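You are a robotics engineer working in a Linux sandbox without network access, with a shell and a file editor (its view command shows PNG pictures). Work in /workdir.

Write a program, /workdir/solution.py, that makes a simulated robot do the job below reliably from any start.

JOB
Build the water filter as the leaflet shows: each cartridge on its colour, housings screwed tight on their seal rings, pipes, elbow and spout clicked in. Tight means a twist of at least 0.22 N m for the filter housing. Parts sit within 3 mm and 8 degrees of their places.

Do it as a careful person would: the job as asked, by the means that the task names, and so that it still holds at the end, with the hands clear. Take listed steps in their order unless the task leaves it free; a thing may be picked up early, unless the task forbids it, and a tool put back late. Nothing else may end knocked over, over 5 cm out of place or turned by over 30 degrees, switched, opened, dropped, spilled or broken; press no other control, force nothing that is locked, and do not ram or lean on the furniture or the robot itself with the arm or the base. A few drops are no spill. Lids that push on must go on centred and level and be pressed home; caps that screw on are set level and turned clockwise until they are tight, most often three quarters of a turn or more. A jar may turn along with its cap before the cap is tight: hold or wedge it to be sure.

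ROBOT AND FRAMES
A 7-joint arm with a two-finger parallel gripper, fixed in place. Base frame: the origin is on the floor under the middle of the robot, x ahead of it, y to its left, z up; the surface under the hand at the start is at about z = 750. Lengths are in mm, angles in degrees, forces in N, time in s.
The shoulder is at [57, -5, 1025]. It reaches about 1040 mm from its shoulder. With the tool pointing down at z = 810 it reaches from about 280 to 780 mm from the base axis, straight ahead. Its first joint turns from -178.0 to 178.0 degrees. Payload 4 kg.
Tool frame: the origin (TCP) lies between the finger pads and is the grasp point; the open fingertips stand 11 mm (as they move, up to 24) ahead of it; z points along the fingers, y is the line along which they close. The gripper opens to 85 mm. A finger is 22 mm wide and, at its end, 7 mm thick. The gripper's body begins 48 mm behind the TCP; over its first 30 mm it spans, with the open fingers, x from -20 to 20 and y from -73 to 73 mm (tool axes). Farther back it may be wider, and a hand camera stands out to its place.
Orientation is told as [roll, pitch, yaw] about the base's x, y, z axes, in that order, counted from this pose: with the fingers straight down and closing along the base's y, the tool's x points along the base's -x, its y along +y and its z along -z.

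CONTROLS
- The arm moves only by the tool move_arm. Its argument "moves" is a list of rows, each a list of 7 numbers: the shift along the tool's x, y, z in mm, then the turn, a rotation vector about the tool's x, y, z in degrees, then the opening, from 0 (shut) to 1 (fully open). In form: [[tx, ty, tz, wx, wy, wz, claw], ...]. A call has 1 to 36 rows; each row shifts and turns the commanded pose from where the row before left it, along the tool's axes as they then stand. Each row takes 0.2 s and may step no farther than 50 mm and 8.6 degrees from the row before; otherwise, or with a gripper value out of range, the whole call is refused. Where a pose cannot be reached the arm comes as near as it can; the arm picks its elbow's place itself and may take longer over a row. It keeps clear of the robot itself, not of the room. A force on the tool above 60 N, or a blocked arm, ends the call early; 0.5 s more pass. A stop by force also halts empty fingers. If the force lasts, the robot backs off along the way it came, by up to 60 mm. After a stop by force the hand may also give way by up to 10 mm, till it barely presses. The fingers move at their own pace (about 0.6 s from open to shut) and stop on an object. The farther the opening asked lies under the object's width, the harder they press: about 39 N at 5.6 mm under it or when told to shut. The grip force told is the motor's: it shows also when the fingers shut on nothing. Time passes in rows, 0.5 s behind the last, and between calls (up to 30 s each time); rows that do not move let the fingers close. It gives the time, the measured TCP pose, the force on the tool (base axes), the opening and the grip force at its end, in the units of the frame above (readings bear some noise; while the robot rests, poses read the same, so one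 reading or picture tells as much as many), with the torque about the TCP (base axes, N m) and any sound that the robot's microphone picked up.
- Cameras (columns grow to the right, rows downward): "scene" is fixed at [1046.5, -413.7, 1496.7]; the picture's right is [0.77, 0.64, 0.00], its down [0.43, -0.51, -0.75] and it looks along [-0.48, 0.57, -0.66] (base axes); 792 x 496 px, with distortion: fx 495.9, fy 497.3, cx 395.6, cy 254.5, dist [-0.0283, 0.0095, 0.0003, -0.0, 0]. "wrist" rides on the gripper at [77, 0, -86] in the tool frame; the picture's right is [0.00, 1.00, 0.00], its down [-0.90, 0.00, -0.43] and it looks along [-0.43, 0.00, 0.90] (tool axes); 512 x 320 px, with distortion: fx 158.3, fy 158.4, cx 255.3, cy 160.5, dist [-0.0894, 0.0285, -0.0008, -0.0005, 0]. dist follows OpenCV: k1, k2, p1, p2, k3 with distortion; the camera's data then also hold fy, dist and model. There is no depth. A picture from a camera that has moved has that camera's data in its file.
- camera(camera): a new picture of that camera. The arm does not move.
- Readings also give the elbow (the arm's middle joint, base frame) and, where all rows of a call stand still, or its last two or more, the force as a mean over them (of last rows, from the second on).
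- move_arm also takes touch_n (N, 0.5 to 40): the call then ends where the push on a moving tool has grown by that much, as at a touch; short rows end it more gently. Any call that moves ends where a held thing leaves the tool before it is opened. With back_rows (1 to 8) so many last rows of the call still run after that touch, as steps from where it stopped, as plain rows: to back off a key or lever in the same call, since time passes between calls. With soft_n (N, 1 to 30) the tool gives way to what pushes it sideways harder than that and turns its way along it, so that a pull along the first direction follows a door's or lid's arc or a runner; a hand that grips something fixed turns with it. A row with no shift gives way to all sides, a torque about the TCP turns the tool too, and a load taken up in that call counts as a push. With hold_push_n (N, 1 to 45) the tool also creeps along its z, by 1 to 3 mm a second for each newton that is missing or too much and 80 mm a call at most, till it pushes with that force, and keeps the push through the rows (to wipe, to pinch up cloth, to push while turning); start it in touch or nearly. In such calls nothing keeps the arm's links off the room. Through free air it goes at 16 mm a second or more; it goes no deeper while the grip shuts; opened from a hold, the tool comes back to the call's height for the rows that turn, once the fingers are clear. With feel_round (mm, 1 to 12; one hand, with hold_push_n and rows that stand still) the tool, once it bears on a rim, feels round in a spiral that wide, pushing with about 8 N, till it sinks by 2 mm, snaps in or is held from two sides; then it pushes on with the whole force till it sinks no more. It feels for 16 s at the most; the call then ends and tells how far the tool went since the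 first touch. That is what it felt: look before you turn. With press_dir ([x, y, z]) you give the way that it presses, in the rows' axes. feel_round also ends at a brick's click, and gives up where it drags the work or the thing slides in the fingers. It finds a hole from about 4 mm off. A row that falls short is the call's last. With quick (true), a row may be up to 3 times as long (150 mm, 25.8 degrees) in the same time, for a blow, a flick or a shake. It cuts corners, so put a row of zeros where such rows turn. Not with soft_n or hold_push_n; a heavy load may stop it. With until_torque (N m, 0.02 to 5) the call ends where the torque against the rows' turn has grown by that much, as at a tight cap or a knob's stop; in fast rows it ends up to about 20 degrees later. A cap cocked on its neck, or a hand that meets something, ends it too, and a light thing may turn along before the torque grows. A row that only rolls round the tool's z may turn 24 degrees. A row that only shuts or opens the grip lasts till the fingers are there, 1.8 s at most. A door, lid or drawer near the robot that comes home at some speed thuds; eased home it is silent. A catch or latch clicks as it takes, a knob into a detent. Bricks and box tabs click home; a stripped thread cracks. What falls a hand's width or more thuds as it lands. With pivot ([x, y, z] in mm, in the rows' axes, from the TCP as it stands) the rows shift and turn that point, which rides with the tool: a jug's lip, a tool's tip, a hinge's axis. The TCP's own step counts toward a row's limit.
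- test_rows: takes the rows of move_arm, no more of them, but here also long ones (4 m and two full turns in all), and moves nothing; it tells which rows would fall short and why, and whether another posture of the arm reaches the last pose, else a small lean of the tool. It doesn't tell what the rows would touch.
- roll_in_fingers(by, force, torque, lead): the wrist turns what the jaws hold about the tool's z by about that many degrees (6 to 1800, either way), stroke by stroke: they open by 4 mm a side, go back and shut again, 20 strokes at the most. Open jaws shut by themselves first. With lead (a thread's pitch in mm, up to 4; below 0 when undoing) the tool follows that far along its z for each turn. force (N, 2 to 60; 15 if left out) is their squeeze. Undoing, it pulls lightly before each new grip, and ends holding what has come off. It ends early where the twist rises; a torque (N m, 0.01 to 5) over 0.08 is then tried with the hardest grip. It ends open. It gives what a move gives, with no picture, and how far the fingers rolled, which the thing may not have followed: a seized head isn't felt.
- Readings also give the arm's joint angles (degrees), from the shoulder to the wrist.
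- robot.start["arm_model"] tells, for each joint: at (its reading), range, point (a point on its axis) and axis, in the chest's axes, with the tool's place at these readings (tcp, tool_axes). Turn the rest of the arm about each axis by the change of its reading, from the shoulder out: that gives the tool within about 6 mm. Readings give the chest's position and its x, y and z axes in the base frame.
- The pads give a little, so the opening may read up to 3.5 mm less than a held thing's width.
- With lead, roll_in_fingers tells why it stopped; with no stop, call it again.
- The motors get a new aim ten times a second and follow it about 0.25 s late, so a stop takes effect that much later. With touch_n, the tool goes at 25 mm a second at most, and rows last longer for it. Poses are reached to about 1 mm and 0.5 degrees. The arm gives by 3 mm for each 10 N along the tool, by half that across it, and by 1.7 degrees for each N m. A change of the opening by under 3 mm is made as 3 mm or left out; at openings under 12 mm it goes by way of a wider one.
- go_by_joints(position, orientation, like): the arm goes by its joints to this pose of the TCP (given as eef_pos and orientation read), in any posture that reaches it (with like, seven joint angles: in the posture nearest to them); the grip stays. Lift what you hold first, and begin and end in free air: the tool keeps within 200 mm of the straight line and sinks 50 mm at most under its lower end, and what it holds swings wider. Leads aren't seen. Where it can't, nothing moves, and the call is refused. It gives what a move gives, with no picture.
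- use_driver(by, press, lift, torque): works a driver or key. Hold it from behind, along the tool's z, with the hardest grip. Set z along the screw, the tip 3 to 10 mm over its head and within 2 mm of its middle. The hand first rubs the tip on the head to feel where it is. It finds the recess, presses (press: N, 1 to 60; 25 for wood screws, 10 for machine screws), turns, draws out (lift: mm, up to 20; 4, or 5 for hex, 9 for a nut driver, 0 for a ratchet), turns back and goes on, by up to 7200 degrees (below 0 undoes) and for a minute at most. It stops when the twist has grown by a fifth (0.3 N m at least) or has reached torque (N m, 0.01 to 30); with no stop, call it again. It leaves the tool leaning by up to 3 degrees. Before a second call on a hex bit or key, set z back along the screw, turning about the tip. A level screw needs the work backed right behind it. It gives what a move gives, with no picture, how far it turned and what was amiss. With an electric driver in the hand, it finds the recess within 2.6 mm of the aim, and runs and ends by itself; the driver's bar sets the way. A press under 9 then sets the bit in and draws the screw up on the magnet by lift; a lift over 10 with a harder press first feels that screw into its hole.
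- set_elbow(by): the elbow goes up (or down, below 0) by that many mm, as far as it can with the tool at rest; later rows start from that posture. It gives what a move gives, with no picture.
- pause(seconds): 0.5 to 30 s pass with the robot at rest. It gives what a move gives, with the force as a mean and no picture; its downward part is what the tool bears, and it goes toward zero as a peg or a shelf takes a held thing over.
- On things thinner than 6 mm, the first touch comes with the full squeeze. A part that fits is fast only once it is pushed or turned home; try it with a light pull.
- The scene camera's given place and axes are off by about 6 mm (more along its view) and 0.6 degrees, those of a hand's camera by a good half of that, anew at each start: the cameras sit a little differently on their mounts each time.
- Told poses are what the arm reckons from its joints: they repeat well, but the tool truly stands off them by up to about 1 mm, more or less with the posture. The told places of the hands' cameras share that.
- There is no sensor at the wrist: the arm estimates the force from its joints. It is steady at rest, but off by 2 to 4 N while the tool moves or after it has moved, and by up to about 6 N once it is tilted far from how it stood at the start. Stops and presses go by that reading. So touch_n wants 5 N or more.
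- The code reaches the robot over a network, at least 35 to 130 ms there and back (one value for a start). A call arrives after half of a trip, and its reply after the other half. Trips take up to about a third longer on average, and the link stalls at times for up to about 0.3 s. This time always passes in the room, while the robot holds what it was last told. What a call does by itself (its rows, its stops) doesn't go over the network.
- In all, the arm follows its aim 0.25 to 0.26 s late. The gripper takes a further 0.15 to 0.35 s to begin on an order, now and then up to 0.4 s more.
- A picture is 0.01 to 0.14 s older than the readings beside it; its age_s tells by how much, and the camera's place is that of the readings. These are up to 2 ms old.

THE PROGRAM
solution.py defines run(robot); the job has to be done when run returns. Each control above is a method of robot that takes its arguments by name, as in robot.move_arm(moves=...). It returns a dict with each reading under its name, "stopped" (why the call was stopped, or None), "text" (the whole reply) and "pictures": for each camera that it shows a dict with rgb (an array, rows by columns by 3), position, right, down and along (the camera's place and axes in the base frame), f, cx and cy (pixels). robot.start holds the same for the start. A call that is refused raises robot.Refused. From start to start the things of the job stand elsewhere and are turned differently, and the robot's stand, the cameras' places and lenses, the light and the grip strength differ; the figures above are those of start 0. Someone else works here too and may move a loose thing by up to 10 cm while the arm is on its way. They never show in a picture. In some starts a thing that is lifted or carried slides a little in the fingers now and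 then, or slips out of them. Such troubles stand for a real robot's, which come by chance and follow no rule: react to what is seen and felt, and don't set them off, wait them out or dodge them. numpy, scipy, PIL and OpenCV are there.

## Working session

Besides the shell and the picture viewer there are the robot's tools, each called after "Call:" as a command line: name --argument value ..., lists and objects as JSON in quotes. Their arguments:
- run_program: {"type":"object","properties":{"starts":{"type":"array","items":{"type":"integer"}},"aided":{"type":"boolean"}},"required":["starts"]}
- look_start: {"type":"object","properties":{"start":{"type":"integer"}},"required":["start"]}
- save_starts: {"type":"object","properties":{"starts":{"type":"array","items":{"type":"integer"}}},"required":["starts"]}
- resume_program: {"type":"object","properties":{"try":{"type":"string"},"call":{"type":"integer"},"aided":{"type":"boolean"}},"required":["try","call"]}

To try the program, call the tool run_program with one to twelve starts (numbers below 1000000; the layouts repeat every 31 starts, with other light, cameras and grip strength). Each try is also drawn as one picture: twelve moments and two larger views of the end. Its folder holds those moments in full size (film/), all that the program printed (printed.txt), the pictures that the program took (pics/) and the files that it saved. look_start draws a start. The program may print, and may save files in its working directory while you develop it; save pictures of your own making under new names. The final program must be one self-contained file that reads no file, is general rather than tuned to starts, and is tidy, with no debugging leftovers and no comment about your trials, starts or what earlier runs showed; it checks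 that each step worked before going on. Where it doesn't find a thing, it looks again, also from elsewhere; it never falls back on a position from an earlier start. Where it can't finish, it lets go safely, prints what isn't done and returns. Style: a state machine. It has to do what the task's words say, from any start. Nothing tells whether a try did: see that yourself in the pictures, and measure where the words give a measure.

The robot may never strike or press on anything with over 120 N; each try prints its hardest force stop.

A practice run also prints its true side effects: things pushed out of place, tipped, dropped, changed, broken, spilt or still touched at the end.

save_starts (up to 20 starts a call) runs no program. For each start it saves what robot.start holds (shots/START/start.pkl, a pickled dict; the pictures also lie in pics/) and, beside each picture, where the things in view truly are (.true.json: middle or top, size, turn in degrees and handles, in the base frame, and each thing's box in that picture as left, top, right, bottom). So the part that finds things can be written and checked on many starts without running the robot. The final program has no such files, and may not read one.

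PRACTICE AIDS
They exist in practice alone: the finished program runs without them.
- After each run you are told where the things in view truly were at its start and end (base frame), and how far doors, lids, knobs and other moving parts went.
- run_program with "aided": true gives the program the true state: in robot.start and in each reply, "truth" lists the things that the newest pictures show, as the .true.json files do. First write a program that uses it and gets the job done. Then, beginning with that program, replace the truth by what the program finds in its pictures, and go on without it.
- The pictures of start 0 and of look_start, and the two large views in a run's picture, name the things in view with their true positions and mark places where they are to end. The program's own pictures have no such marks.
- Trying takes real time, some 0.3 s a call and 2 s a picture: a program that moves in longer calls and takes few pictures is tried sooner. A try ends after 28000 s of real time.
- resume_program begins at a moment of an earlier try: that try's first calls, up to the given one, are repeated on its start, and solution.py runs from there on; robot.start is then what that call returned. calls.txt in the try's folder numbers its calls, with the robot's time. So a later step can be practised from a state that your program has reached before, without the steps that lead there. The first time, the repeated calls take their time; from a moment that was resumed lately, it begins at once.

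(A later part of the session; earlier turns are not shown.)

Call:
run_program --starts '[15677,15675,15679,15662,15671,15669,15685,15659,15660,15681,15661,15708]'

```text
start 15677: the program ran to its end; ended at 406 s after 289 calls; force stops 0; side effects: none; picture: runs/039_start15677/film.png
truly, at the start (base frame, mm): filter base middle [639.0, 370.0, 781.0], turned -45.0 degrees; seal ring middle [467.0, 332.0, 766.0], turned -45.0 degrees; sediment cartridge middle [438.0, 581.0, 805.0], turned -86.0 degrees; seal ring middle [534.0, 265.0, 766.0], turned -45.0 degrees; carbon cartridge middle [407.0, 512.0, 805.0], turned -176.0 degrees; seal ring middle [601.0, 198.0, 766.0], turned -45.0 degrees; mineral cartridge middle [267.0, 480.0, 805.0], turned 169.0 degrees; filter housing middle [839.0, 202.0, 818.0], turned -163.0 degrees; filter housing middle [700.0, 51.0, 818.0], turned -9.0 degrees; filter housing middle [747.0, 151.0, 818.0], turned -118.0 degrees; link pipe middle [547.0, 551.0, 773.0], turned 70.0 degrees; link pipe middle [456.0, 463.0, 773.0], turned 89.0 degrees; inlet elbow middle [296.0, 376.0, 758.0], turned -57.0 degrees; filter spout middle [924.0, 241.0, 767.0], turned -141.0 degrees
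truly, at the end (base frame, mm): filter base middle [636.0, 368.0, 781.0], turned -45.0 degrees; seal ring middle [651.0, 383.0, 793.0], turned -108.0 degrees; sediment cartridge middle [438.0, 581.0, 805.0], turned -86.0 degrees; seal ring middle [712.0, 324.0, 793.0], turned 14.0 degrees; carbon cartridge middle [407.0, 512.0, 805.0], turned -176.0 degrees; seal ring middle [591.0, 443.0, 793.0], turned -86.0 degrees; mineral cartridge middle [267.0, 480.0, 805.0], turned 169.0 degrees; filter housing middle [839.0, 202.0, 818.0], turned -163.0 degrees; filter housing middle [700.0, 51.0, 818.0], turned -9.0 degrees; filter housing middle [747.0, 151.0, 818.0], turned -118.0 degrees; link pipe middle [547.0, 551.0, 773.0], turned 70.0 degrees; link pipe middle [456.0, 463.0, 773.0], turned 89.0 degrees; inlet elbow middle [296.0, 376.0, 758.0], turned -57.0 degrees; filter spout middle [924.0, 240.0, 764.0], turned -144.0 degrees; filter kit tray middle [596.0, 327.0, 770.0], turned -45.0 degrees; filter leaflet middle [769.0, 572.0, 883.0], turned -47.0 degrees
done 3 t=406 real=542 2:SEAT: a move ended early: out of reach

start 15675: the program ran to its end; ended at 377 s after 267 calls; force stops 0; side effects: none; picture: runs/039_start15675/film.png
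truly, at the start (base frame, mm): filter base middle [518.0, 343.0, 781.0], turned -45.0 degrees; seal ring middle [346.0, 306.0, 766.0], turned -45.0 degrees; sediment cartridge middle [214.0, 463.0, 805.0], turned 138.0 degrees; seal ring middle [413.0, 239.0, 766.0], turned -45.0 degrees; carbon cartridge middle [281.0, 394.0, 805.0], turned -56.0 degrees; seal ring middle [480.0, 172.0, 766.0], turned -45.0 degrees; mineral cartridge middle [320.0, 456.0, 805.0], turned 17.0 degrees; filter housing middle [862.0, 305.0, 813.0], turned 136.0 degrees; filter housing middle [567.0, 124.0, 818.0], turned 126.0 degrees; filter housing middle [619.0, 43.0, 818.0], turned 114.0 degrees; link pipe middle [398.0, 542.0, 775.0], turned -45.0 degrees; link pipe middle [203.0, 550.0, 771.0], turned -100.0 degrees; inlet elbow middle [300.0, 659.0, 763.0], turned -145.0 degrees; filter spout middle [702.0, 68.0, 763.0], turned -110.0 degrees; filter kit tray middle [476.0, 301.0, 770.0], turned -45.0 degrees
truly, at the end (base frame, mm): filter base middle [518.0, 343.0, 781.0], turned -45.0 degrees; seal ring middle [475.0, 419.0, 793.0], turned -69.0 degrees; sediment cartridge middle [214.0, 463.0, 805.0], turned 138.0 degrees; seal ring middle [594.0, 300.0, 793.0], turned -68.0 degrees; carbon cartridge middle [281.0, 394.0, 805.0], turned -56.0 degrees; seal ring middle [533.0, 360.0, 793.0], turned -51.0 degrees; mineral cartridge middle [320.0, 456.0, 805.0], turned 17.0 degrees; filter housing middle [862.0, 305.0, 813.0], turned 136.0 degrees; filter housing middle [567.0, 124.0, 818.0], turned 126.0 degrees; filter housing middle [619.0, 43.0, 818.0], turned 114.0 degrees; link pipe middle [398.0, 542.0, 775.0], turned -45.0 degrees; link pipe middle [203.0,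 550.0, 771.0], turned -100.0 degrees; inlet elbow middle [300.0, 659.0, 763.0], turned -145.0 degrees; filter spout middle [702.0, 68.0, 763.0], turned -110.0 degrees; filter kit tray middle [476.0, 301.0, 770.0], turned -45.0 degrees; filter leaflet middle [657.0, 547.0, 883.0], turned -52.0 degrees
done 3 t=377 real=510

start 15679: the program ran to its end; ended at 310 s after 215 calls; force stops 0; side effects: none; picture: runs/039_start15679/film.png
truly, at the start (base frame, mm): filter base middle [656.0, 281.0, 781.0], turned -45.0 degrees; seal ring middle [484.0, 244.0, 766.0], turned -45.0 degrees; sediment cartridge middle [326.0, 375.0, 805.0], turned -43.0 degrees; seal ring middle [551.0, 177.0, 766.0], turned -45.0 degrees; carbon cartridge middle [387.0, 480.0, 805.0], turned -128.0 degrees; seal ring middle [618.0, 109.0, 766.0], turned -45.0 degrees; mineral cartridge middle [439.0, 393.0, 805.0], turned -160.0 degrees; filter housing middle [859.0, 160.0, 818.0], turned 118.0 degrees; filter housing middle [692.0, -20.0, 818.0], turned -157.0 degrees; filter housing middle [747.0, 63.0, 818.0], turned -142.0 degrees; link pipe middle [496.0, 460.0, 773.0], turned 120.0 degrees; link pipe middle [500.0, 580.0, 771.0], turned 9.0 degrees; inlet elbow middle [305.0, 465.0, 763.0], turned -144.0 degrees; filter spout middle [973.0, 36.0, 765.0], turned 119.0 degrees
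truly, at the end (base frame, mm): filter base middle [655.0, 281.0, 781.0], turned -45.0 degrees; seal ring middle [671.0, 297.0, 793.0], turned -56.0 degrees; sediment cartridge middle [326.0, 375.0, 805.0], turned -43.0 degrees; seal ring middle [731.0, 236.0, 793.0], turned -15.0 degrees; carbon cartridge middle [387.0, 480.0, 805.0], turned -128.0 degrees; seal ring middle [610.0, 357.0, 793.0], turned -69.0 degrees; mineral cartridge middle [439.0, 393.0, 805.0], turned -160.0 degrees; filter housing middle [859.0, 160.0, 818.0], turned 118.0 degrees; filter housing middle [692.0, -20.0, 818.0], turned -157.0 degrees; filter housing middle [747.0, 63.0, 818.0], turned -142.0 degrees; link pipe middle [496.0, 460.0, 773.0], turned 120.0 degrees; link pipe middle [500.0, 580.0, 771.0], turned 9.0 degrees; inlet elbow middle [305.0, 465.0, 763.0], turned -144.0 degrees; filter spout middle [973.0, 36.0, 765.0], turned 119.0 degrees; filter kit tray middle [613.0, 239.0, 770.0], turned -45.0 degrees; filter leaflet middle [808.0, 490.0, 883.0], turned -57.0 degrees
done 3 t=309 real=459

start 15662: the program ran to its end; ended at 354 s after 250 calls; force stops 0; side effects: none; picture: runs/039_start15662/film.png
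truly, at the start (base frame, mm): filter base middle [568.0, 370.0, 781.0], turned -45.0 degrees; seal ring middle [396.0, 332.0, 766.0], turned -45.0 degrees; sediment cartridge middle [348.0, 453.0, 805.0], turned -81.0 degrees; seal ring middle [463.0, 265.0, 766.0], turned -45.0 degrees; carbon cartridge middle [288.0, 525.0, 805.0], turned -126.0 degrees; seal ring middle [530.0, 198.0, 766.0], turned -45.0 degrees; mineral cartridge middle [200.0, 466.0, 805.0], turned 147.0 degrees; filter housing middle [788.0, 233.0, 818.0], turned -157.0 degrees; filter housing middle [717.0, 150.0, 818.0], turned 154.0 degrees; filter housing middle [599.0, 131.0, 818.0], turned -68.0 degrees; link pipe middle [477.0, 570.0, 773.0], turned 131.0 degrees; link pipe middle [388.0, 234.0, 771.0], turned -9.0 degrees; inlet elbow middle [260.0, 561.0, 767.0], turned -68.0 degrees; filter spout middle [682.0, 31.0, 767.0], turned -135.0 degrees; filter kit tray middle [525.0, 327.0, 770.0], turned -45.0 degrees
truly, at the end (base frame, mm): filter base middle [566.0, 369.0, 781.0], turned -44.0 degrees; seal ring middle [642.0, 324.0, 793.0], turned -68.0 degrees; sediment cartridge middle [348.0, 453.0, 805.0], turned -81.0 degrees; seal ring middle [582.0, 384.0, 793.0], turned -64.0 degrees; carbon cartridge middle [288.0, 525.0, 805.0], turned -126.0 degrees; seal ring middle [521.0, 444.0, 793.0], turned -26.0 degrees; mineral cartridge middle [200.0, 466.0, 805.0], turned 147.0 degrees; filter housing middle [788.0, 233.0, 818.0], turned -157.0 degrees; filter housing middle [717.0, 150.0, 818.0], turned 154.0 degrees; filter housing middle [599.0, 131.0, 818.0], turned -68.0 degrees; link pipe middle [477.0, 570.0, 773.0], turned 131.0 degrees; link pipe middle [388.0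, 234.0, 771.0], turned -9.0 degrees; inlet elbow middle [260.0, 561.0, 767.0], turned -68.0 degrees; filter spout middle [682.0, 31.0, 767.0], turned -135.0 degrees; filter kit tray middle [525.0, 327.0, 770.0], turned -45.0 degrees; filter leaflet middle [667.0, 604.0, 883.0], turned -45.0 degrees
done 3 t=353 real=501

start 15671: the program ran to its end; ended at 322 s after 215 calls; force stops 0; side effects: none; picture: runs/039_start15671/film.png
truly, at the start (base frame, mm): filter base middle [639.0, 299.0, 781.0], turned -45.0 degrees; seal ring middle [467.0, 262.0, 766.0], turned -45.0 degrees; sediment cartridge middle [445.0, 344.0, 805.0], turned 47.0 degrees; seal ring middle [534.0, 194.0, 766.0], turned -45.0 degrees; carbon cartridge middle [406.0, 485.0, 805.0], turned 131.0 degrees; seal ring middle [601.0, 127.0, 766.0], turned -45.0 degrees; mineral cartridge middle [359.0, 323.0, 805.0], turned 130.0 degrees; filter housing middle [796.0, 132.0, 818.0], turned 165.0 degrees; filter housing middle [735.0, -54.0, 818.0], turned 30.0 degrees; filter housing middle [709.0, 66.0, 818.0], turned -112.0 degrees; link pipe middle [571.0, 588.0, 768.0], turned 3.0 degrees; link pipe middle [264.0, 350.0, 771.0], turned 41.0 degrees; inlet elbow middle [364.0, 569.0, 765.0], turned 93.0 degrees; filter spout middle [899.0, 76.0, 763.0], turned -102.0 degrees; filter kit tray middle [596.0, 257.0, 770.0], turned -45.0 degrees
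truly, at the end (base frame, mm): filter base middle [638.0, 299.0, 781.0], turned -45.0 degrees; seal ring middle [654.0, 314.0, 793.0], turned -64.0 degrees; sediment cartridge middle [445.0, 344.0, 805.0], turned 47.0 degrees; seal ring middle [593.0, 375.0, 793.0], turned -66.0 degrees; carbon cartridge middle [406.0, 485.0, 805.0], turned 131.0 degrees; seal ring middle [713.0, 255.0, 793.0], turned -21.0 degrees; mineral cartridge middle [359.0, 323.0, 805.0], turned 130.0 degrees; filter housing middle [796.0, 132.0, 818.0], turned 165.0 degrees; filter housing middle [735.0, -54.0, 818.0], turned 30.0 degrees; filter housing middle [709.0, 66.0, 818.0], turned -112.0 degrees; link pipe middle [571.0, 588.0, 768.0], turned 3.0 degrees; link pipe middle [264.0, 350.0, 771.0], turned 41.0 degrees; inlet elbow middle [364.0, 569.0, 765.0], turned 93.0 degrees; filter spout middle [899.0, 76.0, 763.0], turned -102.0 degrees; filter kit tray middle [596.0, 257.0, 770.0], turned -45.0 degrees; filter leaflet middle [820.0, 450.0, 883.0], turned -45.0 degrees
done 3 t=321 real=462

start 15669: the program ran to its end; ended at 383 s after 271 calls; force stops 0; side effects: none; picture: runs/039_start15669/film.png
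truly, at the start (base frame, mm): filter base middle [568.0, 370.0, 781.0], turned -45.0 degrees; seal ring middle [396.0, 332.0, 766.0], turned -45.0 degrees; sediment cartridge middle [334.0, 559.0, 805.0], turned -149.0 degrees; seal ring middle [463.0, 265.0, 766.0], turned -45.0 degrees; carbon cartridge middle [285.0, 518.0, 805.0], turned -75.0 degrees; seal ring middle [530.0, 198.0, 766.0], turned -45.0 degrees; mineral cartridge middle [243.0, 476.0, 805.0], turned -45.0 degrees; filter housing middle [781.0, 206.0, 818.0], turned -46.0 degrees; filter housing middle [692.0, 146.0, 818.0], turned -33.0 degrees; filter housing middle [615.0, 58.0, 818.0], turned 73.0 degrees; link pipe middle [424.0, 602.0, 773.0], turned -148.0 degrees; link pipe middle [290.0, 346.0, 767.0], turned 12.0 degrees; inlet elbow middle [126.0, 537.0, 758.0], turned -99.0 degrees; filter spout middle [844.0, 151.0, 764.0], turned -87.0 degrees; filter kit tray middle [525.0, 327.0, 770.0], turned -45.0 degrees
truly, at the end (base frame, mm): filter base middle [562.0, 370.0, 781.0], turned -46.0 degrees; seal ring middle [519.0, 446.0, 793.0], turned -69.0 degrees; sediment cartridge middle [334.0, 559.0, 805.0], turned -149.0 degrees; seal ring middle [578.0, 385.0, 793.0], turned -54.0 degrees; carbon cartridge middle [285.0, 518.0, 805.0], turned -75.0 degrees; seal ring middle [638.0, 325.0, 793.0], turned -62.0 degrees; mineral cartridge middle [243.0, 476.0, 805.0], turned -45.0 degrees; filter housing middle [781.0, 206.0, 818.0], turned -46.0 degrees; filter housing middle [692.0, 146.0, 818.0], turned -33.0 degrees; filter housing middle [615.0, 58.0, 818.0], turned 73.0 degrees; link pipe middle [424.0, 602.0, 773.0], turned -148.0 degrees; link pipe middle [291.0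, 347.0, 767.0], turned 11.0 degrees; inlet elbow middle [126.0, 537.0, 758.0], turned -99.0 degrees; filter spout middle [844.0, 151.0, 764.0], turned -87.0 degrees; filter kit tray middle [525.0, 327.0, 770.0], turned -45.0 degrees; filter leaflet middle [764.0, 534.0, 883.0], turned -49.0 degrees
done 3 t=383 real=529

start 15685: the program ran to its end; ended at 277 s after 191 calls; force stops 0; side effects: none; picture: runs/039_start15685/film.png
truly, at the start (base frame, mm): filter base middle [561.0, 225.0, 781.0], turned -46.0 degrees; seal ring middle [388.0, 191.0, 766.0], turned -46.0 degrees; sediment cartridge middle [307.0, 279.0, 805.0], turned -46.0 degrees; seal ring middle [454.0, 123.0, 766.0], turned -46.0 degrees; carbon cartridge middle [277.0, 422.0, 805.0], turned -145.0 degrees; seal ring middle [520.0, 54.0, 766.0], turned -46.0 degrees; mineral cartridge middle [237.0, 337.0, 805.0], turned -46.0 degrees; filter housing middle [792.0, 74.0, 818.0], turned -36.0 degrees; filter housing middle [675.0, -102.0, 818.0], turned 175.0 degrees; filter housing middle [605.0, 5.0, 818.0], turned -23.0 degrees; link pipe middle [459.0, 417.0, 775.0], turned -83.0 degrees; link pipe middle [247.0, 217.0, 771.0], turned 66.0 degrees; inlet elbow middle [336.0, 346.0, 763.0], turned -159.0 degrees; filter spout middle [558.0, -51.0, 766.0], turned -150.0 degrees; filter kit tray middle [517.0, 184.0, 770.0], turned -46.0 degrees
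truly, at the end (base frame, mm): filter base middle [561.0, 225.0, 781.0], turned -46.0 degrees; seal ring middle [577.0, 241.0, 793.0], turned -62.0 degrees; sediment cartridge middle [307.0, 279.0, 805.0], turned -46.0 degrees; seal ring middle [518.0, 301.0, 793.0], turned -69.0 degrees; carbon cartridge middle [277.0, 422.0, 805.0], turned -145.0 degrees; seal ring middle [636.0, 180.0, 793.0], turned -82.0 degrees; mineral cartridge middle [237.0, 337.0, 805.0], turned -46.0 degrees; filter housing middle [792.0, 74.0, 818.0], turned -36.0 degrees; filter housing middle [675.0, -102.0, 818.0], turned 175.0 degrees; filter housing middle [605.0, 5.0, 818.0], turned -23.0 degrees; link pipe middle [459.0, 417.0, 775.0], turned -83.0 degrees; link pipe middle [247.0, 217.0, 771.0], turned 66.0 degrees; inlet elbow middle [336.0, 346.0, 763.0], turned -159.0 degrees; filter spout middle [558.0, -51.0, 766.0], turned -150.0 degrees; filter kit tray middle [517.0, 184.0, 770.0], turned -46.0 degrees; filter leaflet middle [754.0, 412.0, 883.0], turned -38.0 degrees
done 3 t=277 real=402

start 15659: the program ran to its end; ended at 259 s after 174 calls; force stops 0; side effects: none; picture: runs/039_start15659/film.png
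truly, at the start (base frame, mm): filter base middle [603.0, 264.0, 781.0], turned -45.0 degrees; seal ring middle [431.0, 226.0, 766.0], turned -45.0 degrees; sediment cartridge middle [387.0, 348.0, 805.0], turned -169.0 degrees; seal ring middle [499.0, 159.0, 766.0], turned -45.0 degrees; carbon cartridge middle [371.0, 477.0, 805.0], turned 10.0 degrees; seal ring middle [566.0, 92.0, 766.0], turned -45.0 degrees; mineral cartridge middle [276.0, 400.0, 805.0], turned -54.0 degrees; filter housing middle [796.0, 148.0, 818.0], turned -160.0 degrees; filter housing middle [814.0, 16.0, 818.0], turned -24.0 degrees; filter housing middle [696.0, -60.0, 818.0], turned 33.0 degrees; link pipe middle [502.0, 516.0, 771.0], turned 12.0 degrees; link pipe middle [269.0, 267.0, 768.0], turned 130.0 degrees; inlet elbow middle [318.0, 298.0, 763.0], turned 167.0 degrees; filter spout middle [595.0, -13.0, 766.0], turned -52.0 degrees; filter kit tray middle [561.0, 221.0, 770.0], turned -45.0 degrees
truly, at the end (base frame, mm): filter base middle [603.0, 264.0, 781.0], turned -45.0 degrees; seal ring middle [558.0, 340.0, 793.0], turned -58.0 degrees; sediment cartridge middle [388.0, 348.0, 805.0], turned -169.0 degrees; seal ring middle [619.0, 280.0, 793.0], turned -59.0 degrees; carbon cartridge middle [371.0, 477.0, 805.0], turned 10.0 degrees; seal ring middle [678.0, 220.0, 793.0], turned -70.0 degrees; mineral cartridge middle [276.0, 400.0, 805.0], turned -54.0 degrees; filter housing middle [796.0, 148.0, 818.0], turned -160.0 degrees; filter housing middle [814.0, 16.0, 818.0], turned -24.0 degrees; filter housing middle [697.0, -60.0, 818.0], turned 33.0 degrees; link pipe middle [502.0, 516.0, 771.0], turned 12.0 degrees; link pipe middle [269.0, 267.0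, 768.0], turned 130.0 degrees; inlet elbow middle [318.0, 298.0, 763.0], turned 167.0 degrees; filter spout middle [595.0, -13.0, 766.0], turned -52.0 degrees; filter kit tray middle [561.0, 221.0, 770.0], turned -45.0 degrees; filter leaflet middle [808.0, 391.0, 883.0], turned -49.0 degrees
done 3 t=259 real=417

start 15660: the program ran to its end; ended at 284 s after 194 calls; force stops 0; side effects: none; picture: runs/039_start15660/film.png
truly, at the start (base frame, mm): filter base middle [482.0, 334.0, 781.0], turned -45.0 degrees; seal ring middle [310.0, 297.0, 766.0], turned -45.0 degrees; sediment cartridge middle [260.0, 400.0, 805.0], turned -43.0 degrees; seal ring middle [377.0, 230.0, 766.0], turned -45.0 degrees; carbon cartridge middle [212.0, 554.0, 805.0], turned 153.0 degrees; seal ring middle [444.0, 163.0, 766.0], turned -45.0 degrees; mineral cartridge middle [169.0, 456.0, 805.0], turned -131.0 degrees; filter housing middle [712.0, 192.0, 818.0], turned 130.0 degrees; filter housing middle [587.0, 45.0, 818.0], turned 159.0 degrees; filter housing middle [509.0, 99.0, 818.0], turned 128.0 degrees; link pipe middle [362.0, 532.0, 775.0], turned -45.0 degrees; link pipe middle [186.0, 272.0, 758.0], turned 112.0 degrees; inlet elbow middle [304.0, 632.0, 765.0], turned -41.0 degrees; filter spout middle [740.0, 133.0, 828.0], turned -45.0 degrees; filter kit tray middle [439.0, 292.0, 770.0], turned -45.0 degrees; filter leaflet middle [606.0, 544.0, 883.0], turned -50.0 degrees
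truly, at the end (base frame, mm): filter base middle [482.0, 334.0, 781.0], turned -45.0 degrees; seal ring middle [438.0, 410.0, 793.0], turned -65.0 degrees; sediment cartridge middle [260.0, 400.0, 805.0], turned -43.0 degrees; seal ring middle [498.0, 350.0, 793.0], turned -69.0 degrees; carbon cartridge middle [212.0, 554.0, 805.0], turned 153.0 degrees; seal ring middle [558.0, 290.0, 793.0], turned -61.0 degrees; mineral cartridge middle [169.0, 456.0, 805.0], turned -131.0 degrees; filter housing middle [712.0, 192.0, 818.0], turned 130.0 degrees; filter housing middle [587.0, 45.0, 818.0], turned 159.0 degrees; filter housing middle [509.0, 99.0, 818.0], turned 128.0 degrees; link pipe middle [362.0, 532.0, 775.0], turned -45.0 degrees; link pipe middle [186.0, 272.0, 758.0], turned 112.0 degrees; inlet elbow middle [304.0, 632.0, 765.0], turned -41.0 degrees; filter spout middle [740.0, 133.0, 828.0], turned -45.0 degrees; filter kit tray middle [439.0, 292.0, 770.0], turned -45.0 degrees; filter leaflet middle [606.0, 544.0, 883.0], turned -50.0 degrees
done 3 t=284 real=427

start 15681: the program ran to its end; ended at 473 s after 341 calls; force stops 0; side effects: none; picture: runs/039_start15681/film.png
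truly, at the start (base frame, mm): filter base middle [462.0, 334.0, 781.0], turned -45.0 degrees; seal ring middle [290.0, 297.0, 766.0], turned -45.0 degrees; sediment cartridge middle [193.0, 445.0, 805.0], turned 27.0 degrees; seal ring middle [357.0, 230.0, 766.0], turned -45.0 degrees; carbon cartridge middle [256.0, 465.0, 805.0], turned 140.0 degrees; seal ring middle [424.0, 163.0, 766.0], turned -45.0 degrees; mineral cartridge middle [211.0, 530.0, 805.0], turned 63.0 degrees; filter housing middle [660.0, 169.0, 818.0], turned 43.0 degrees; filter housing middle [581.0, 25.0, 818.0], turned -129.0 degrees; filter housing middle [535.0, 117.0, 818.0], turned -77.0 degrees; link pipe middle [320.0, 520.0, 773.0], turned 162.0 degrees; link pipe middle [115.0, 515.0, 765.0], turned 116.0 degrees; inlet elbow middle [132.0, 406.0, 763.0], turned -165.0 degrees; filter spout middle [754.0, 89.0, 769.0], turned 125.0 degrees
truly, at the end (base frame, mm): filter base middle [461.0, 334.0, 781.0], turned -45.0 degrees; seal ring middle [416.0, 409.0, 793.0], turned -46.0 degrees; sediment cartridge middle [193.0, 445.0, 805.0], turned 27.0 degrees; seal ring middle [536.0, 289.0, 793.0], turned -91.0 degrees; carbon cartridge middle [256.0, 465.0, 805.0], turned 140.0 degrees; seal ring middle [476.0, 349.0, 793.0], turned -62.0 degrees; mineral cartridge middle [211.0, 530.0, 805.0], turned 63.0 degrees; filter housing middle [660.0, 169.0, 818.0], turned 43.0 degrees; filter housing middle [581.0, 25.0, 818.0], turned -129.0 degrees; filter housing middle [535.0, 117.0, 818.0], turned -77.0 degrees; link pipe middle [320.0, 520.0, 773.0], turned 162.0 degrees; link pipe middle [115.0, 515.0, 765.0], turned 116.0 degrees; inlet elbow middle [132.0, 406.0, 763.0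], turned -165.0 degrees; filter spout middle [754.0, 89.0, 769.0], turned 125.0 degrees; filter kit tray middle [419.0, 292.0, 770.0], turned -45.0 degrees; filter leaflet middle [666.0, 500.0, 883.0], turned -42.0 degrees
done 3 t=472 real=620 0:CARRY: the seal ring slipped out of the fingers

start 15661: the program ran to its end; ended at 616 s after 451 calls; force stops 0; side effects: none; picture: runs/039_start15661/film.png
truly, at the start (base frame, mm): filter base middle [568.0, 299.0, 781.0], turned -45.0 degrees; seal ring middle [396.0, 262.0, 766.0], turned -45.0 degrees; sediment cartridge middle [376.0, 382.0, 805.0], turned 161.0 degrees; seal ring middle [463.0, 194.0, 766.0], turned -45.0 degrees; carbon cartridge middle [327.0, 468.0, 805.0], turned 122.0 degrees; seal ring middle [530.0, 127.0, 766.0], turned -45.0 degrees; mineral cartridge middle [236.0, 358.0, 805.0], turned -78.0 degrees; filter housing middle [778.0, 177.0, 818.0], turned -164.0 degrees; filter housing middle [703.0, 120.0, 818.0], turned -143.0 degrees; filter housing middle [694.0, -21.0, 818.0], turned 63.0 degrees; link pipe middle [402.0, 493.0, 773.0], turned -142.0 degrees; link pipe middle [276.0, 540.0, 771.0], turned 180.0 degrees; inlet elbow middle [350.0, 584.0, 766.0], turned 55.0 degrees; filter spout middle [790.0, 175.0, 767.0], turned -139.0 degrees; filter kit tray middle [525.0, 257.0, 770.0], turned -45.0 degrees
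truly, at the end (base frame, mm): filter base middle [555.0, 295.0, 781.0], turned -48.0 degrees; seal ring middle [515.0, 373.0, 793.0], turned 40.0 degrees; sediment cartridge middle [376.0, 382.0, 805.0], turned 161.0 degrees; seal ring middle [628.0, 246.0, 793.0], turned -63.0 degrees; carbon cartridge middle [327.0, 468.0, 805.0], turned 122.0 degrees; seal ring middle [572.0, 309.0, 793.0], turned -70.0 degrees; mineral cartridge middle [236.0, 358.0, 805.0], turned -78.0 degrees; filter housing middle [778.0, 177.0, 818.0], turned -164.0 degrees; filter housing middle [703.0, 120.0, 818.0], turned -143.0 degrees; filter housing middle [694.0, -21.0, 818.0], turned 63.0 degrees; link pipe middle [402.0, 493.0, 773.0], turned -142.0 degrees; link pipe middle [276.0, 540.0, 771.0], turned 180.0 degrees; inlet elbow middle [350.0, 584.0, 766.0], turned 55.0 degrees; filter spout middle [790.0, 175.0, 767.0], turned -139.0 degrees; filter kit tray middle [525.0, 257.0, 770.0], turned -45.0 degrees; filter leaflet middle [777.0, 457.0, 883.0], turned -46.0 degrees
done 3 t=615 real=782 0:CARRY: the seal ring slipped out of the fingers

start 15708: the program ran to its end; ended at 681 s after 504 calls; force stops 0; side effects: none; picture: runs/039_start15708/film.png
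truly, at the start (base frame, mm): filter base middle [639.0, 370.0, 781.0], turned -45.0 degrees; seal ring middle [467.0, 332.0, 766.0], turned -45.0 degrees; sediment cartridge middle [438.0, 581.0, 805.0], turned -86.0 degrees; seal ring middle [534.0, 265.0, 766.0], turned -45.0 degrees; carbon cartridge middle [407.0, 512.0, 805.0], turned -176.0 degrees; seal ring middle [601.0, 198.0, 766.0], turned -45.0 degrees; mineral cartridge middle [267.0, 480.0, 805.0], turned 169.0 degrees; filter housing middle [839.0, 202.0, 818.0], turned -163.0 degrees; filter housing middle [700.0, 51.0, 818.0], turned -9.0 degrees; filter housing middle [747.0, 151.0, 818.0], turned -118.0 degrees; link pipe middle [547.0, 551.0, 773.0], turned 70.0 degrees; link pipe middle [456.0, 463.0, 773.0], turned 89.0 degrees; inlet elbow middle [296.0, 376.0, 758.0], turned -57.0 degrees; filter spout middle [924.0, 241.0, 767.0], turned -141.0 degrees; filter kit tray middle [596.0, 327.0, 770.0], turned -45.0 degrees
truly, at the end (base frame, mm): filter base middle [638.0, 370.0, 781.0], turned -45.0 degrees; seal ring middle [653.0, 385.0, 793.0], turned -9.0 degrees; sediment cartridge middle [438.0, 581.0, 805.0], turned -86.0 degrees; seal ring middle [714.0, 325.0, 793.0], turned -87.0 degrees; carbon cartridge middle [407.0, 512.0, 805.0], turned -176.0 degrees; seal ring middle [593.0, 446.0, 793.0], turned -24.0 degrees; mineral cartridge middle [267.0, 480.0, 805.0], turned 169.0 degrees; filter housing middle [839.0, 202.0, 818.0], turned -163.0 degrees; filter housing middle [700.0, 51.0, 818.0], turned -9.0 degrees; filter housing middle [747.0, 151.0, 818.0], turned -118.0 degrees; link pipe middle [547.0, 551.0, 773.0], turned 70.0 degrees; link pipe middle [456.0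, 463.0, 773.0], turned 89.0 degrees; inlet elbow middle [296.0, 376.0, 758.0], turned -57.0 degrees; filter spout middle [924.0, 240.0, 763.0], turned -144.0 degrees; filter kit tray middle [596.0, 327.0, 770.0], turned -45.0 degrees; filter leaflet middle [769.0, 572.0, 883.0], turned -47.0 degrees
done 3 t=681 real=816 2:CARRY: a move ended early: out of reach | 2:RECOVER: the seal ring slipped out of the fingers | 2:SEAT: a move ended early: out of reach | 2:UNHOOK: the seal ring cannot be pressed | 2:CHECK: the seal ring is not in its seat | 2:SEAT: a move ended early: out of reach
```

```bash
cd /workdir; for r in runs/039_start*; do grep -E " WIPE | FLATTEN | UNHOOK |atseat|rpush" $r/log.txt | awk -v r=$(basename $r) '/atseat/{prev=$0; if(w){print r, w, "|", prevw, "->", $0; w=""}} /rpush/{w=w" "$4$5$6$7} / WIPE | FLATTEN | UNHOOK /{w=$2" "$3; prevw=prev}' | sed -e 's/[0-9]*|[0-9]* *atseat//g' -e 's/039_start//'; done | cut -c1-150; grep -B8 "out of reach" runs/039_start15677/log.txt runs/039_start15708/log.txt | cut -c16-150 | grep -v -E "paus|view" | head -50
```

```text
15660 FLATTEN 1 [0.0]y[1.0] |  0.94/175 [0.7 0.2 9.6 9.0 -9.5 0.0] ->  0.93/132 [1.0 0.4 1.5 -3.4 1.1 0.0]
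15661 UNHOOK 2 [-0.2]y[0.2] |  0.94/219 [1.0 -0.0 12.5 -5.2 21.7 0.0] ->  1.00/215 [0.3 0.6 10.4 -9.3 20.6 -0.0]
15661 WIPE 2 [0.3]y[1.0] |  1.00/215 [0.3 0.6 10.4 -9.3 20.6 -0.0] ->  0.92/200 [-0.5 -0.4 11.7 3.5 -22.9 0.0]
15661 UNHOOK 2 [-0.2]y[0.2] |  0.92/200 [-0.5 -0.4 11.7 3.5 -22.9 0.0] ->  1.00/251 [5.3 1.5 10.9 -7.2 21.5 0.0]
15661 WIPE 2 [0.3]y[0.9] |  1.00/251 [5.3 1.5 10.9 -7.2 21.5 0.0] ->  0.94/271 [5.8 1.3 13.3 -4.6 26.4 -0.2]
15661 UNHOOK 2 [-0.2]y[0.2] |  0.94/271 [5.8 1.3 13.3 -4.6 26.4 -0.2] ->  1.00/200 [0.3 0.2 10.3 -8.1 21.0 -0.0]
15661 WIPE 2 [0.3]y[0.9] |  1.00/200 [0.3 0.2 10.3 -8.1 21.0 -0.0] ->  0.96/191 [-0.5 -0.7 12.1 13.3 -19.3 0.0]
15661 UNHOOK 2 [-0.2]y[0.2] |  0.96/191 [-0.5 -0.7 12.1 13.3 -19.3 0.0] ->  0.99/166 [-1.6 -0.6 11.7 9.9 -23.9 0.0]
15661 WIPE 2 [0.3]y[0.9] |  0.99/166 [-1.6 -0.6 11.7 9.9 -23.9 0.0] ->  0.90/229 [0.6 0.3 11.4 -14.0 16.1 0.0]
15661 UNHOOK 2 [-0.2]y[0.2] |  0.90/229 [0.6 0.3 11.4 -14.0 16.1 0.0] ->  1.00/188 [0.4 0.6 11.0 -18.5 16.3 0.0]
15661 WIPE 2 [0.3]y[0.9] |  1.00/188 [0.4 0.6 11.0 -18.5 16.3 0.0] ->  0.93/211 [-0.7 -0.5 13.2 8.0 -22.1 0.0]
15661 UNHOOK 2 [-0.2]y[0.2] |  0.93/211 [-0.7 -0.5 13.2 8.0 -22.1 0.0] ->  0.97/169 [-0.9 -0.5 10.9 6.3 -19.6 0.0]
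15661 WIPE 2 [0.3]y[0.9] |  0.97/169 [-0.9 -0.5 10.9 6.3 -19.6 0.0] ->  0.91/112 [0.4 -0.0 1.2 1.5 3.7 0.0]
15662 UNHOOK 0 [-0.2]y[0.2] |  0.98/180 [0.0 0.5 11.7 -17.5 -15.7 0.0] ->  0.99/180 [-0.5 0.5 12.3 -17.5 -16.3 0.0]
15662 WIPE 0 [0.3]y[0.9] |  0.99/180 [-0.5 0.5 12.3 -17.5 -16.3 0.0] ->  0.95/111 [-0.5 0.3 0.5 -0.8 2.2 0.0]
15662 UNHOOK 1 [-0.2]y[0.2] |  0.97/188 [-0.1 0.3 11.7 -11.2 -19.8 0.0] ->  1.00/182 [0.1 0.2 11.3 -9.6 -19.9 0.0]
15662 WIPE 1 [0.3]y[1.0] |  1.00/182 [0.1 0.2 11.3 -9.6 -19.9 0.0] ->  0.96/115 [0.6 -0.3 0.9 -1.7 3.8 -0.0]
15669 UNHOOK 2 [-0.2]y[0.2] |  0.96/207 [0.4 -0.0 12.0 -6.0 16.5 -0.0] ->  0.99/182 [-0.3 -0.1 9.3 -11.1 14.9 -0.0]
15669 WIPE 2 [0.2]y[1.0] |  0.99/182 [-0.3 -0.1 9.3 -11.1 14.9 -0.0] ->  0.99/195 [0.4 -0.0 11.4 -8.2 -15.7 0.0]
15669 UNHOOK 2 [-0.2]y[0.2] |  0.99/195 [0.4 -0.0 11.4 -8.2 -15.7 0.0] ->  1.00/186 [0.2 -0.2 10.2 -7.3 -17.6 0.0]
15669 WIPE 2 [0.3]y[0.9] |  1.00/186 [0.2 -0.2 10.2 -7.3 -17.6 0.0] ->  0.95/175 [-0.5 0.1 9.1 12.5 -0.9 -0.0]
15669 FLATTEN 2 [-0.0]y[1.0] |  0.95/175 [-0.5 0.1 9.1 12.5 -0.9 -0.0] ->  0.95/123 [-1.0 0.5 0.0 -2.8 8.3 -0.0]
15671 UNHOOK 1 [-0.2]y[0.2] |  0.96/200 [0.3 0.4 11.2 -21.7 3.0 0.0] ->  0.98/183 [0.2 0.5 10.6 -22.0 -0.4 0.0]
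15671 WIPE 1 [0.2]y[0.2] |  0.98/183 [0.2 0.5 10.6 -22.0 -0.4 0.0] ->  0.93/129 [0.8 0.4 1.5 -0.7 -0.5 0.0]
15675 UNHOOK 2 [-0.2]y[0.2] |  0.97/188 [0.1 0.2 9.7 11.1 13.4 0.0] ->  1.00/161 [-0.0 0.4 8.8 12.0 10.5 0.0]
15675 WIPE 2 [0.3]y[0.9] |  1.00/161 [-0.0 0.4 8.8 12.0 10.5 0.0] ->  0.94/107 [-0.2 0.6 2.2 -0.9 -2.0 0.0]
15677 UNHOOK 0 [-0.2]y[0.2] |  1.00/165 [-0.1 0.3 9.5 -17.6 11.9 0.0] ->  1.00/186 [-0.0 0.2 9.9 -18.7 9.5 -0.0]
15677 WIPE 0 [0.0]y[1.0] |  1.00/186 [-0.0 0.2 9.9 -18.7 9.5 -0.0] ->  0.97/115 [1.1 0.1 1.3 -0.2 0.4 0.0]
15677 UNHOOK 1 [-0.2]y[0.2] |  0.99/170 [-1.0 -0.1 8.3 -16.9 -0.9 -0.0] ->  0.99/191 [0.2 0.3 10.9 -21.7 -1.0 0.0]
15677 WIPE 1 [-0.0]y[1.0] |  0.99/191 [0.2 0.3 10.9 -21.7 -1.0 0.0] ->  0.97/103 [-0.3 -0.6 0.1 -0.1 0.4 0.0]
15679 UNHOOK 0 [-0.2]y[0.2] |  0.91/191 [0.2 0.1 10.1 -5.3 17.5 0.0] ->  1.00/197 [0.1 0.3 9.2 -7.9 17.3 0.0]
15679 WIPE 0 [0.3]y[0.9] |  1.00/197 [0.1 0.3 9.2 -7.9 17.3 0.0] ->  0.93/109 [-0.2 -0.4 1.8 -1.1 -2.4 0.0]
15681 UNHOOK 0 [-0.2]y[0.2] |  0.95/217 [0.4 0.8 11.5 -19.9 -6.9 0.0] ->  0.98/190 [0.1 0.5 10.5 -21.4 -3.7 0.0]
15681 WIPE 0 [0.3]y[0.9] |  0.98/190 [0.1 0.5 10.5 -21.4 -3.7 0.0] ->  0.88/110 [0.2 -0.6 1.8 2.3 -3.5 0.0]
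15681 UNHOOK 1 [-0.2]y[0.2] |  0.95/198 [0.6 0.8 11.8 -22.2 5.2 -0.0] ->  0.97/212 [0.0 1.7 12.2 -25.6 -1.7 0.0]
15681 WIPE 1 [0.3]y[0.9] |  0.97/212 [0.0 1.7 12.2 -25.6 -1.7 0.0] ->  0.87/111 [-1.0 -0.8 0.4 -0.8 1.4 0.0]
15681 UNHOOK 2 [-0.2]y[0.2] |  1.00/157 [-0.3 0.1 9.6 -17.7 8.9 0.0] ->  1.00/197 [0.1 -0.0 10.2 -18.8 12.5 0.0]
15681 WIPE 2 [0.3]y[0.9] |  1.00/197 [0.1 -0.0 10.2 -18.8 12.5 0.0] ->  0.87/111 [-0.4 -1.0 1.8 0.1 -2.7 0.0]
15685 FLATTEN 2 [-0.0]y[1.0] |  0.95/188 [-0.0 0.1 10.0 12.0 -2.4 0.0] ->  0.92/110 [-0.7 0.6 0.2 -0.8 2.2 0.0]
15708 UNHOOK 0 [-0.2]y[0.2] |  0.99/220 [0.4 0.3 10.9 -15.8 13.2 0.0] ->  1.00/194 [-0.2 0.1 9.4 -17.1 12.4 0.0]
15708 WIPE 0 [0.0]y[1.0] |  1.00/194 [-0.2 0.1 9.4 -17.1 12.4 0.0] ->  0.94/117 [-0.8 -0.3 0.9 0.1 -1.0 0.0]
15708 UNHOOK 2 |  1.00/172 [-0.7 -0.7 7.7 8.3 20.1 0.0] ->  0.99/193 [0.9 -0.6 11.8 14.0 19.9 0.0]
15708 WIPE 2 [-0.0]y[1.0] |  1.00/172 [-0.8 -0.7 7.5 8.0 20.0 0.0] ->  0.89/235 [5.9 -4.6 13.4 13.9 19.3 0.0]
5677/log.txt-229|335    . move 5  p [514.3 283.7 924.9] F [1.8 0.8 -0.2] Mz 0.00 w 6.8 g31   
5677/log.txt-230|338    . move 11  p [656.2 303.0 926.1] F [1.2 0.4 -1.0] Mz -0.01 w 6.8 g32   
5677/log.txt-231|342    . move 6 {'touch_n': 15} p [686.7 316.8 852.5] F [3.0 0.0 0.0] Mz -0.05 w 6.8 g32   
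5677/log.txt-231|342 SEAT 2 seal ring real 483
5677/log.txt-233|343  inhand 0.97/87    [0.0 0.0 -0.1 0.3 -0.5 -0.2]
5677/log.txt-233|343  base 0.95/112 [0.84, 0.29, 0.05, -0.08, 0.13, -0.03]
5677/log.txt:234|344    . move 3 {'touch_n': 9} p [687.9 317.5 848.3] F [3.1 -0.6 -1.0] Mz -0.10 w 6.8 g32   ['out of reach, approached

5677/log.txt-236|345  base 0.91/111 [0.08, -0.24, 0.03, -0.01, -0.02, 0.02]
5677/log.txt-237|346    . move 3 {'touch_n': 9} p [688.3 317.0 838.0] F [1.8 0.0 -0.2] Mz -0.18 w 6.8 g31   
5677/log.txt-239|349    . move 3  p [688.5 317.0 834.7] F [1.7 -0.7 -1.0] Mz -0.20 w 6.8 g31   
5677/log.txt-240|350    . move 3  p [688.7 316.8 832.8] F [1.9 -0.2 0.3] Mz -0.10 w 6.8 g32   
5677/log.txt-241|351    . move 3  p [688.7 316.8 832.7] F [0.8 -0.2 4.7] Mz -0.09 w 6.8 g31   
5677/log.txt-242|352    . move 3  p [688.7 316.8 832.8] F [1.3 0.0 2.8] Mz -0.08 w 6.8 g31   
5677/log.txt-243|354    . move 1  p [688.8 316.8 830.4] F [1.5 0.3 0.4] Mz -0.05 w 26.8 g0   
5677/log.txt:244|355    . move 4  p [688.4 316.1 844.3] F [2.8 1.4 0.1] Mz -0.06 w 26.8 g0   ['out of reach, approached as far as the a
5677/log.txt:244|355 PRINT SEAT: a move ended early: out of reach
5677/log.txt-244|355 RECOVER 2 seal ring real 503
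5677/log.txt:245|356    . move 3  p [688.1 315.4 860.7] F [2.0 1.0 -0.8] Mz 0.01 w 26.8 g0   ['out of reach, approached as far as the a

5708/log.txt-191|284    . move 2  p [555.5 247.6 788.6] F [0.8 -1.7 0.5] Mz 0.09 w 6.8 g28   
5708/log.txt-192|286    . move 4 {'touch_n': 11} p [555.5 247.9 809.1] F [-0.3 -1.0 1.0] Mz 0.03 w 6.8 g29   
5708/log.txt-192|286 CARRY 2 seal ring real 439
5708/log.txt-194|287  inhand 0.94/87    [-0.4 0.8 0.1 1.7 -0.7 -3.3]
5708/log.txt-195|289    . move 5  p [554.9 248.2 924.9] F [-0.8 -0.1 0.0] Mz 0.06 w 6.8 g28   
5708/log.txt-196|293    . move 17  p [656.8 293.8 927.3] F [0.3 -0.5 0.7] Mz 0.04 w 6.8 g28   
5708/log.txt:197|298    . move 6 {'touch_n': 15} p [685.3 308.4 865.0] F [0.5 -0.8 0.9] Mz 0.04 w 6.8 g28   ['out of reach, approached 
5708/log.txt:197|298 PRINT CARRY: a move ended early: out of reach
5708/log.txt-197|298 RECOVER 2 seal ring real 455
5708/log.txt:198|300    . move 6 {'touch_n': 11} p [683.3 307.4 885.3] F [-1.1 -1.2 0.7] Mz -0.06 w 6.8 g28   ['out of reach, approache

5708/log.txt-251|372    . move 2  p [557.9 248.3 788.9] F [0.8 -0.1 0.1] Mz 0.08 w 6.5 g28   
5708/log.txt-252|373    . move 4 {'touch_n': 11} p [557.8 248.1 809.2] F [-1.2 1.0 0.2] Mz -0.10 w 6.5 g28   
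5708/log.txt-252|373 CARRY 2 seal ring real 526
5708/log.txt-254|374  inhand 0.96/83    [-0.5 0.4 -0.1 1.0 -0.6 -3.9]
5708/log.txt-255|376    . move 5  p [557.3 248.0 923.9] F [0.9 -0.5 0.0] Mz 0.02 w 6.5 g28   
5708/log.txt-256|380    . move 19  p [659.5 295.5 926.8] F [0.2 -0.3 1.2] Mz -0.02 w 6.8 g28   
5708/log.txt:257|384    . move 6 {'touch_n': 15} p [688.8 310.7 858.6] F [-0.6 0.2 0.4] Mz 0.00 w 6.8 g28   ['out of reach, approached 

5708/log.txt-259|386  inhand 0.89/82    [0.1 0.1 0.1 0.2 -0.7 0.1]
5708/log.txt-259|386  base 0.81/59 [-0.24, 0.05, 0.22, 0.26, 0.01, -0.07]
5708/log.txt-260|388    . move 4 {'touch_n': 9} p [692.3 312.2 844.8] F [-0.5 -0.2 0.5] Mz 0.11 w 6.8 g28   
5708/log.txt-262|389  inhand 0.96/81    [0.1 0.2 0.1 0.5 -0.3 0.0]
5708/log.txt-262|389  base 0.87/54 [-0.08, 0.38, -0.18, -0.01, 0.01, -0.23]
5708/log.txt:263|390    . move 2 {'touch_n': 9} p [692.3 312.2 844.8] F [-0.5 -0.3 0.6] Mz 0.11 w 6.8 g28   ['out of reach, approached 

5708/log.txt-265|392    . move 3  p [692.5 312.1 841.5] F [0.0 -0.2 0.0] Mz 0.04 w 6.8 g28   
5708/log.txt-266|393    . move 3  p [691.9 311.6 838.8] F [0.6 -0.1 1.2] Mz 0.03 w 6.8 g28   
5708/log.txt-267|395    . move 3  p [692.5 312.3 835.5] F [1.6 -0.1 1.3] Mz 0.06 w 6.8 g28   
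5708/log.txt-268|396    . move 3  p [692.4 311.7 834.0] F [1.4 -1.0 3.5] Mz 0.03 w 6.8 g28   
```

```bash
cd /workdir; grep -h "out of reach" runs/039_start15677/log.txt runs/039_start15708/log.txt | cut -c1-330 | head -5; sed -n 1,84p src/f_arm.py; grep -E " base [01]|UNHOOK|WIPE " runs/039_start15661/log.txt | awk '/UNHOOK|WIPE/{print $2; next} {print "   ",$0}' | cut -c1-80 | tail -42 | paste - - - | cut -c1-170
```

```text
234|344    . move 3 {'touch_n': 9} p [687.9 317.5 848.3] F [3.1 -0.6 -1.0] Mz -0.10 w 6.8 g32   ['out of reach, approached as far as the arm can: row 2 (row 2: joint 4 at its end (1 is at the shoulder); short by 5.0 mm and 1.0 degrees)']
244|355    . move 4  p [688.4 316.1 844.3] F [2.8 1.4 0.1] Mz -0.06 w 26.8 g0   ['out of reach, approached as far as the arm can: row 2 (row 2: joint 4 at its end (1 is at the shoulder); short by 9.0 mm and 0.0 degrees)']
244|355 PRINT SEAT: a move ended early: out of reach
245|356    . move 3  p [688.1 315.4 860.7] F [2.0 1.0 -0.8] Mz 0.01 w 26.8 g0   ['out of reach, approached as far as the arm can: row 3 (row 3: joint 4 at its end (1 is at the shoulder); short by 9.0 mm and 0.0 degrees)']
197|298    . move 6 {'touch_n': 15} p [685.3 308.4 865.0] F [0.5 -0.8 0.9] Mz 0.04 w 6.8 g28   ['out of reach, approached as far as the arm can: row 6 (row 6: joint 4 at its end (1 is at the shoulder); short by 15.0 mm and 0.0 degrees)']
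# ---------------------------------------------------------------------------------------------- the arm

POINTING_DOWN = np.diag([-1.0, 1.0, -1.0])
ROWS_PER_CALL = 36
SWIVELS = np.array([0, 15, -15, 30, -30, 45, -45, 60, -60])


class Trouble(Exception):
    """A step did not go as planned; the state machine decides what to do next."""


def spin(axis, angles):
    """Rotation matrices about one coordinate axis."""
    angles = np.radians(np.atleast_1d(angles))
    i, j = (axis + 1) % 3, (axis + 2) % 3
    out = np.zeros((len(angles), 3, 3))
    out[:, axis, axis] = 1
    out[:, i, i] = out[:, j, j] = np.cos(angles)
    out[:, j, i], out[:, i, j] = np.sin(angles), -np.sin(angles)
    return out


class Kinematics:
    """The arm as a ball-jointed shoulder, an elbow and a ball-jointed wrist; good to about 2 degrees."""

    def __init__(self, start):
        model = start['arm_model']
        points = np.array(model['point'])
        self.shoulder = np.array(start['chest position']) + [*points[0, :2], points[1, 2]]
        self.upper, self.fore, self.hand = np.linalg.norm(np.diff([*points[1::2], model['tcp']], axis=0), axis=1)
        self.low, self.high = np.array(model['range']).T
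        self.span = self.upper + self.fore - 8

    def stretch(self, T):
        """How far the wrist is from the shoulder."""
        return np.linalg.norm(T[..., :3, 3] - self.hand * T[..., :3, 2] - self.shoulder, axis=-1)

    def within_reach(self, T):
        """The pose, drawn in level toward the robot as far as the arm's length and its wrist's range demand."""
        wrist = T[:3, 3] - self.hand * T[:3, 2] - self.shoulder
        allowed = np.sqrt(max((self.span - 5) ** 2 - wrist[2] ** 2, 0))
        inward = -heading(bearing(wrist))
        drawn = [shift((max(0.0, np.hypot(*wrist[:2]) - allowed) + more) * inward) @ T for more in range(0, 180, 30)]
        return next((each for each in drawn if self.postures(each)[1].any()), drawn[0])

    def postures(self, T):
        """Joint angles for a pose, one row for each swivel of the elbow; and which rows are within range."""
        distance = self.stretch(T)
        if not 250 < distance < self.span:
            return np.zeros((len(SWIVELS), 7)), np.zeros(len(SWIVELS), bool)
        wrist = T[:3, 3] - self.hand * T[:3, 2] - self.shoulder
        line = wrist / distance
        up = unit(Z - line * line[2])
        along = (self.upper ** 2 - self.fore ** 2 + distance ** 2) / (2 * distance)
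        swivel = np.radians(SWIVELS)[:, None]
        outward = np.cos(swivel) * up + np.sin(swivel) * np.cross(line, up)
        elbow = along * line + np.sqrt(self.upper ** 2 - along ** 2) * outward
        frame, joints = np.tile(np.eye(3), (len(SWIVELS), 1, 1)), []
        for link, sense in ((elbow / self.upper, 1), ((wrist - elbow) / self.fore, -1), (T[:3, 2] + 0 * elbow, -1)):
            local = np.einsum('nji,nj->ni', frame, link)
            swing = np.degrees(np.arctan2(local[:, 1], local[:, 0]))
            bend = np.degrees(np.arccos(np.clip(local[:, 2], -1, 1)))
            joints += [sense * swing, bend]
            frame = frame @ spin(2, swing) @ spin(1, bend)
        local = T[:3, 0] @ frame
        joints = np.c_[np.transpose(joints), wrap(180 - np.degrees(np.arctan2(local[:, 1], local[:, 0])))]
        margin = np.array([10, 4, 25, 4, 25, 4, 15])
        return joints, ((joints > self.low + margin) & (joints < self.high - margin)).all(1) & (joints[:, 5] > 15)

    def solve(self, *poses):
        """Joint angles for poses that follow each other without the wrist turning over; None if there are none."""
        solved = [self.postures(T) for T in poses]
        joints, good = np.array([s[0] for s in solved]), np.array([s[1] for s in solved]).all(0)
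        good &= (np.abs(np.diff(joints, axis=0)) < 120).all((0, 2))
        return joints[:, good.argmax()] if good.any() else None

    def forward(self, joints):
        """The tool's poses for rows of joint angles."""
        q = np.atleast_2d(joints).T
        upper = spin(2, q[0]) @ spin(1, q[1])
        fore = upper @ spin(2, -q[2]) @ spin(1, q[3])
        out = np.tile(np.eye(4), (q.shape[1], 1, 1))
        out[:, :3, :3] = fore @ spin(2, -q[4]) @ spin(1, q[5]) @ spin(2, 180 - q[6])
        wrist = self.shoulder + self.upper * upper[..., 2] + self.fore * fore[..., 2]
    49|69  base 0.84/1085 [0.04, -0.16, -0.28, -0.08, 0.04, -0.04]	    101|160  base 0.83/1518 [0.02, -0.03, -0.08, -0.29, -0.03, 0.02]	    107|170  base 0.86/461 [-0.15,
    131|209  base 0.97/139 [0.12, -0.52, -0.34, 0.02, 0.01, 0.11]	    134|212  base 0.94/136 [0.14, -0.15, -0.03, -0.03, -0.01, -0.06]	    150|228  base 0.89/367 [-0.11, 
    174|264  base 0.89/64 [-0.08, -0.49, -0.15, 0.0, -0.08, 0.14]	    177|267  base 0.92/66 [0.16, -0.3, 0.12, -0.02, -0.0, -0.09]	    193|283  base 0.87/243 [-0.32, 0.93
    217|320  base 0.93/19 [0.45, -0.13, -0.14, 0.01, -0.12, -0.06]	    220|322  base 1.00/19 [0.29, -0.33, -0.02, -0.0, 0.0, -0.03]	    236|338  base 0.85/180 [-0.28, 0.9
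UNHOOK	    252|361  base 0.83/194 [-4.91, -3.53, -0.33, 0.04, 0.01, -0.7]	WIPE
    271|385  base 0.83/214 [0.25, 0.18, 0.4, 0.01, 0.02, 0.21]	UNHOOK	    287|407  base 0.83/197 [6.07, 0.64, -0.18, 0.06, 0.11, -0.43]
WIPE	    310|434  base 0.80/202 [0.4, 0.27, 0.02, -0.03, -0.06, 0.07]	UNHOOK
    326|456  base 0.83/198 [-4.37, -2.76, -0.04, -0.06, -0.06, -0.73]	WIPE	    346|482  base 0.83/231 [0.2, 0.29, 0.27, 0.02, 0.06, 0.18]
UNHOOK	    362|502  base 0.84/192 [0.09, -0.1, -0.09, 0.03, 0.02, -0.12]	WIPE
    381|527  base 0.84/232 [-0.21, -0.56, 0.12, -0.05, -0.06, 0.32]	UNHOOK	    397|546  base 0.83/168 [-4.02, -6.77, -0.35, 0.02, -0.04, -2.29]
WIPE	    416|571  base 0.82/224 [0.53, 0.12, 0.45, -0.01, 0.02, 0.14]	UNHOOK
    432|592  base 0.79/187 [-0.33, -0.18, -0.4, 0.04, 0.08, -0.04]	WIPE	    451|616  base 0.82/218 [-0.28, -0.34, 0.55, -0.09, -0.09, 0.16]
```

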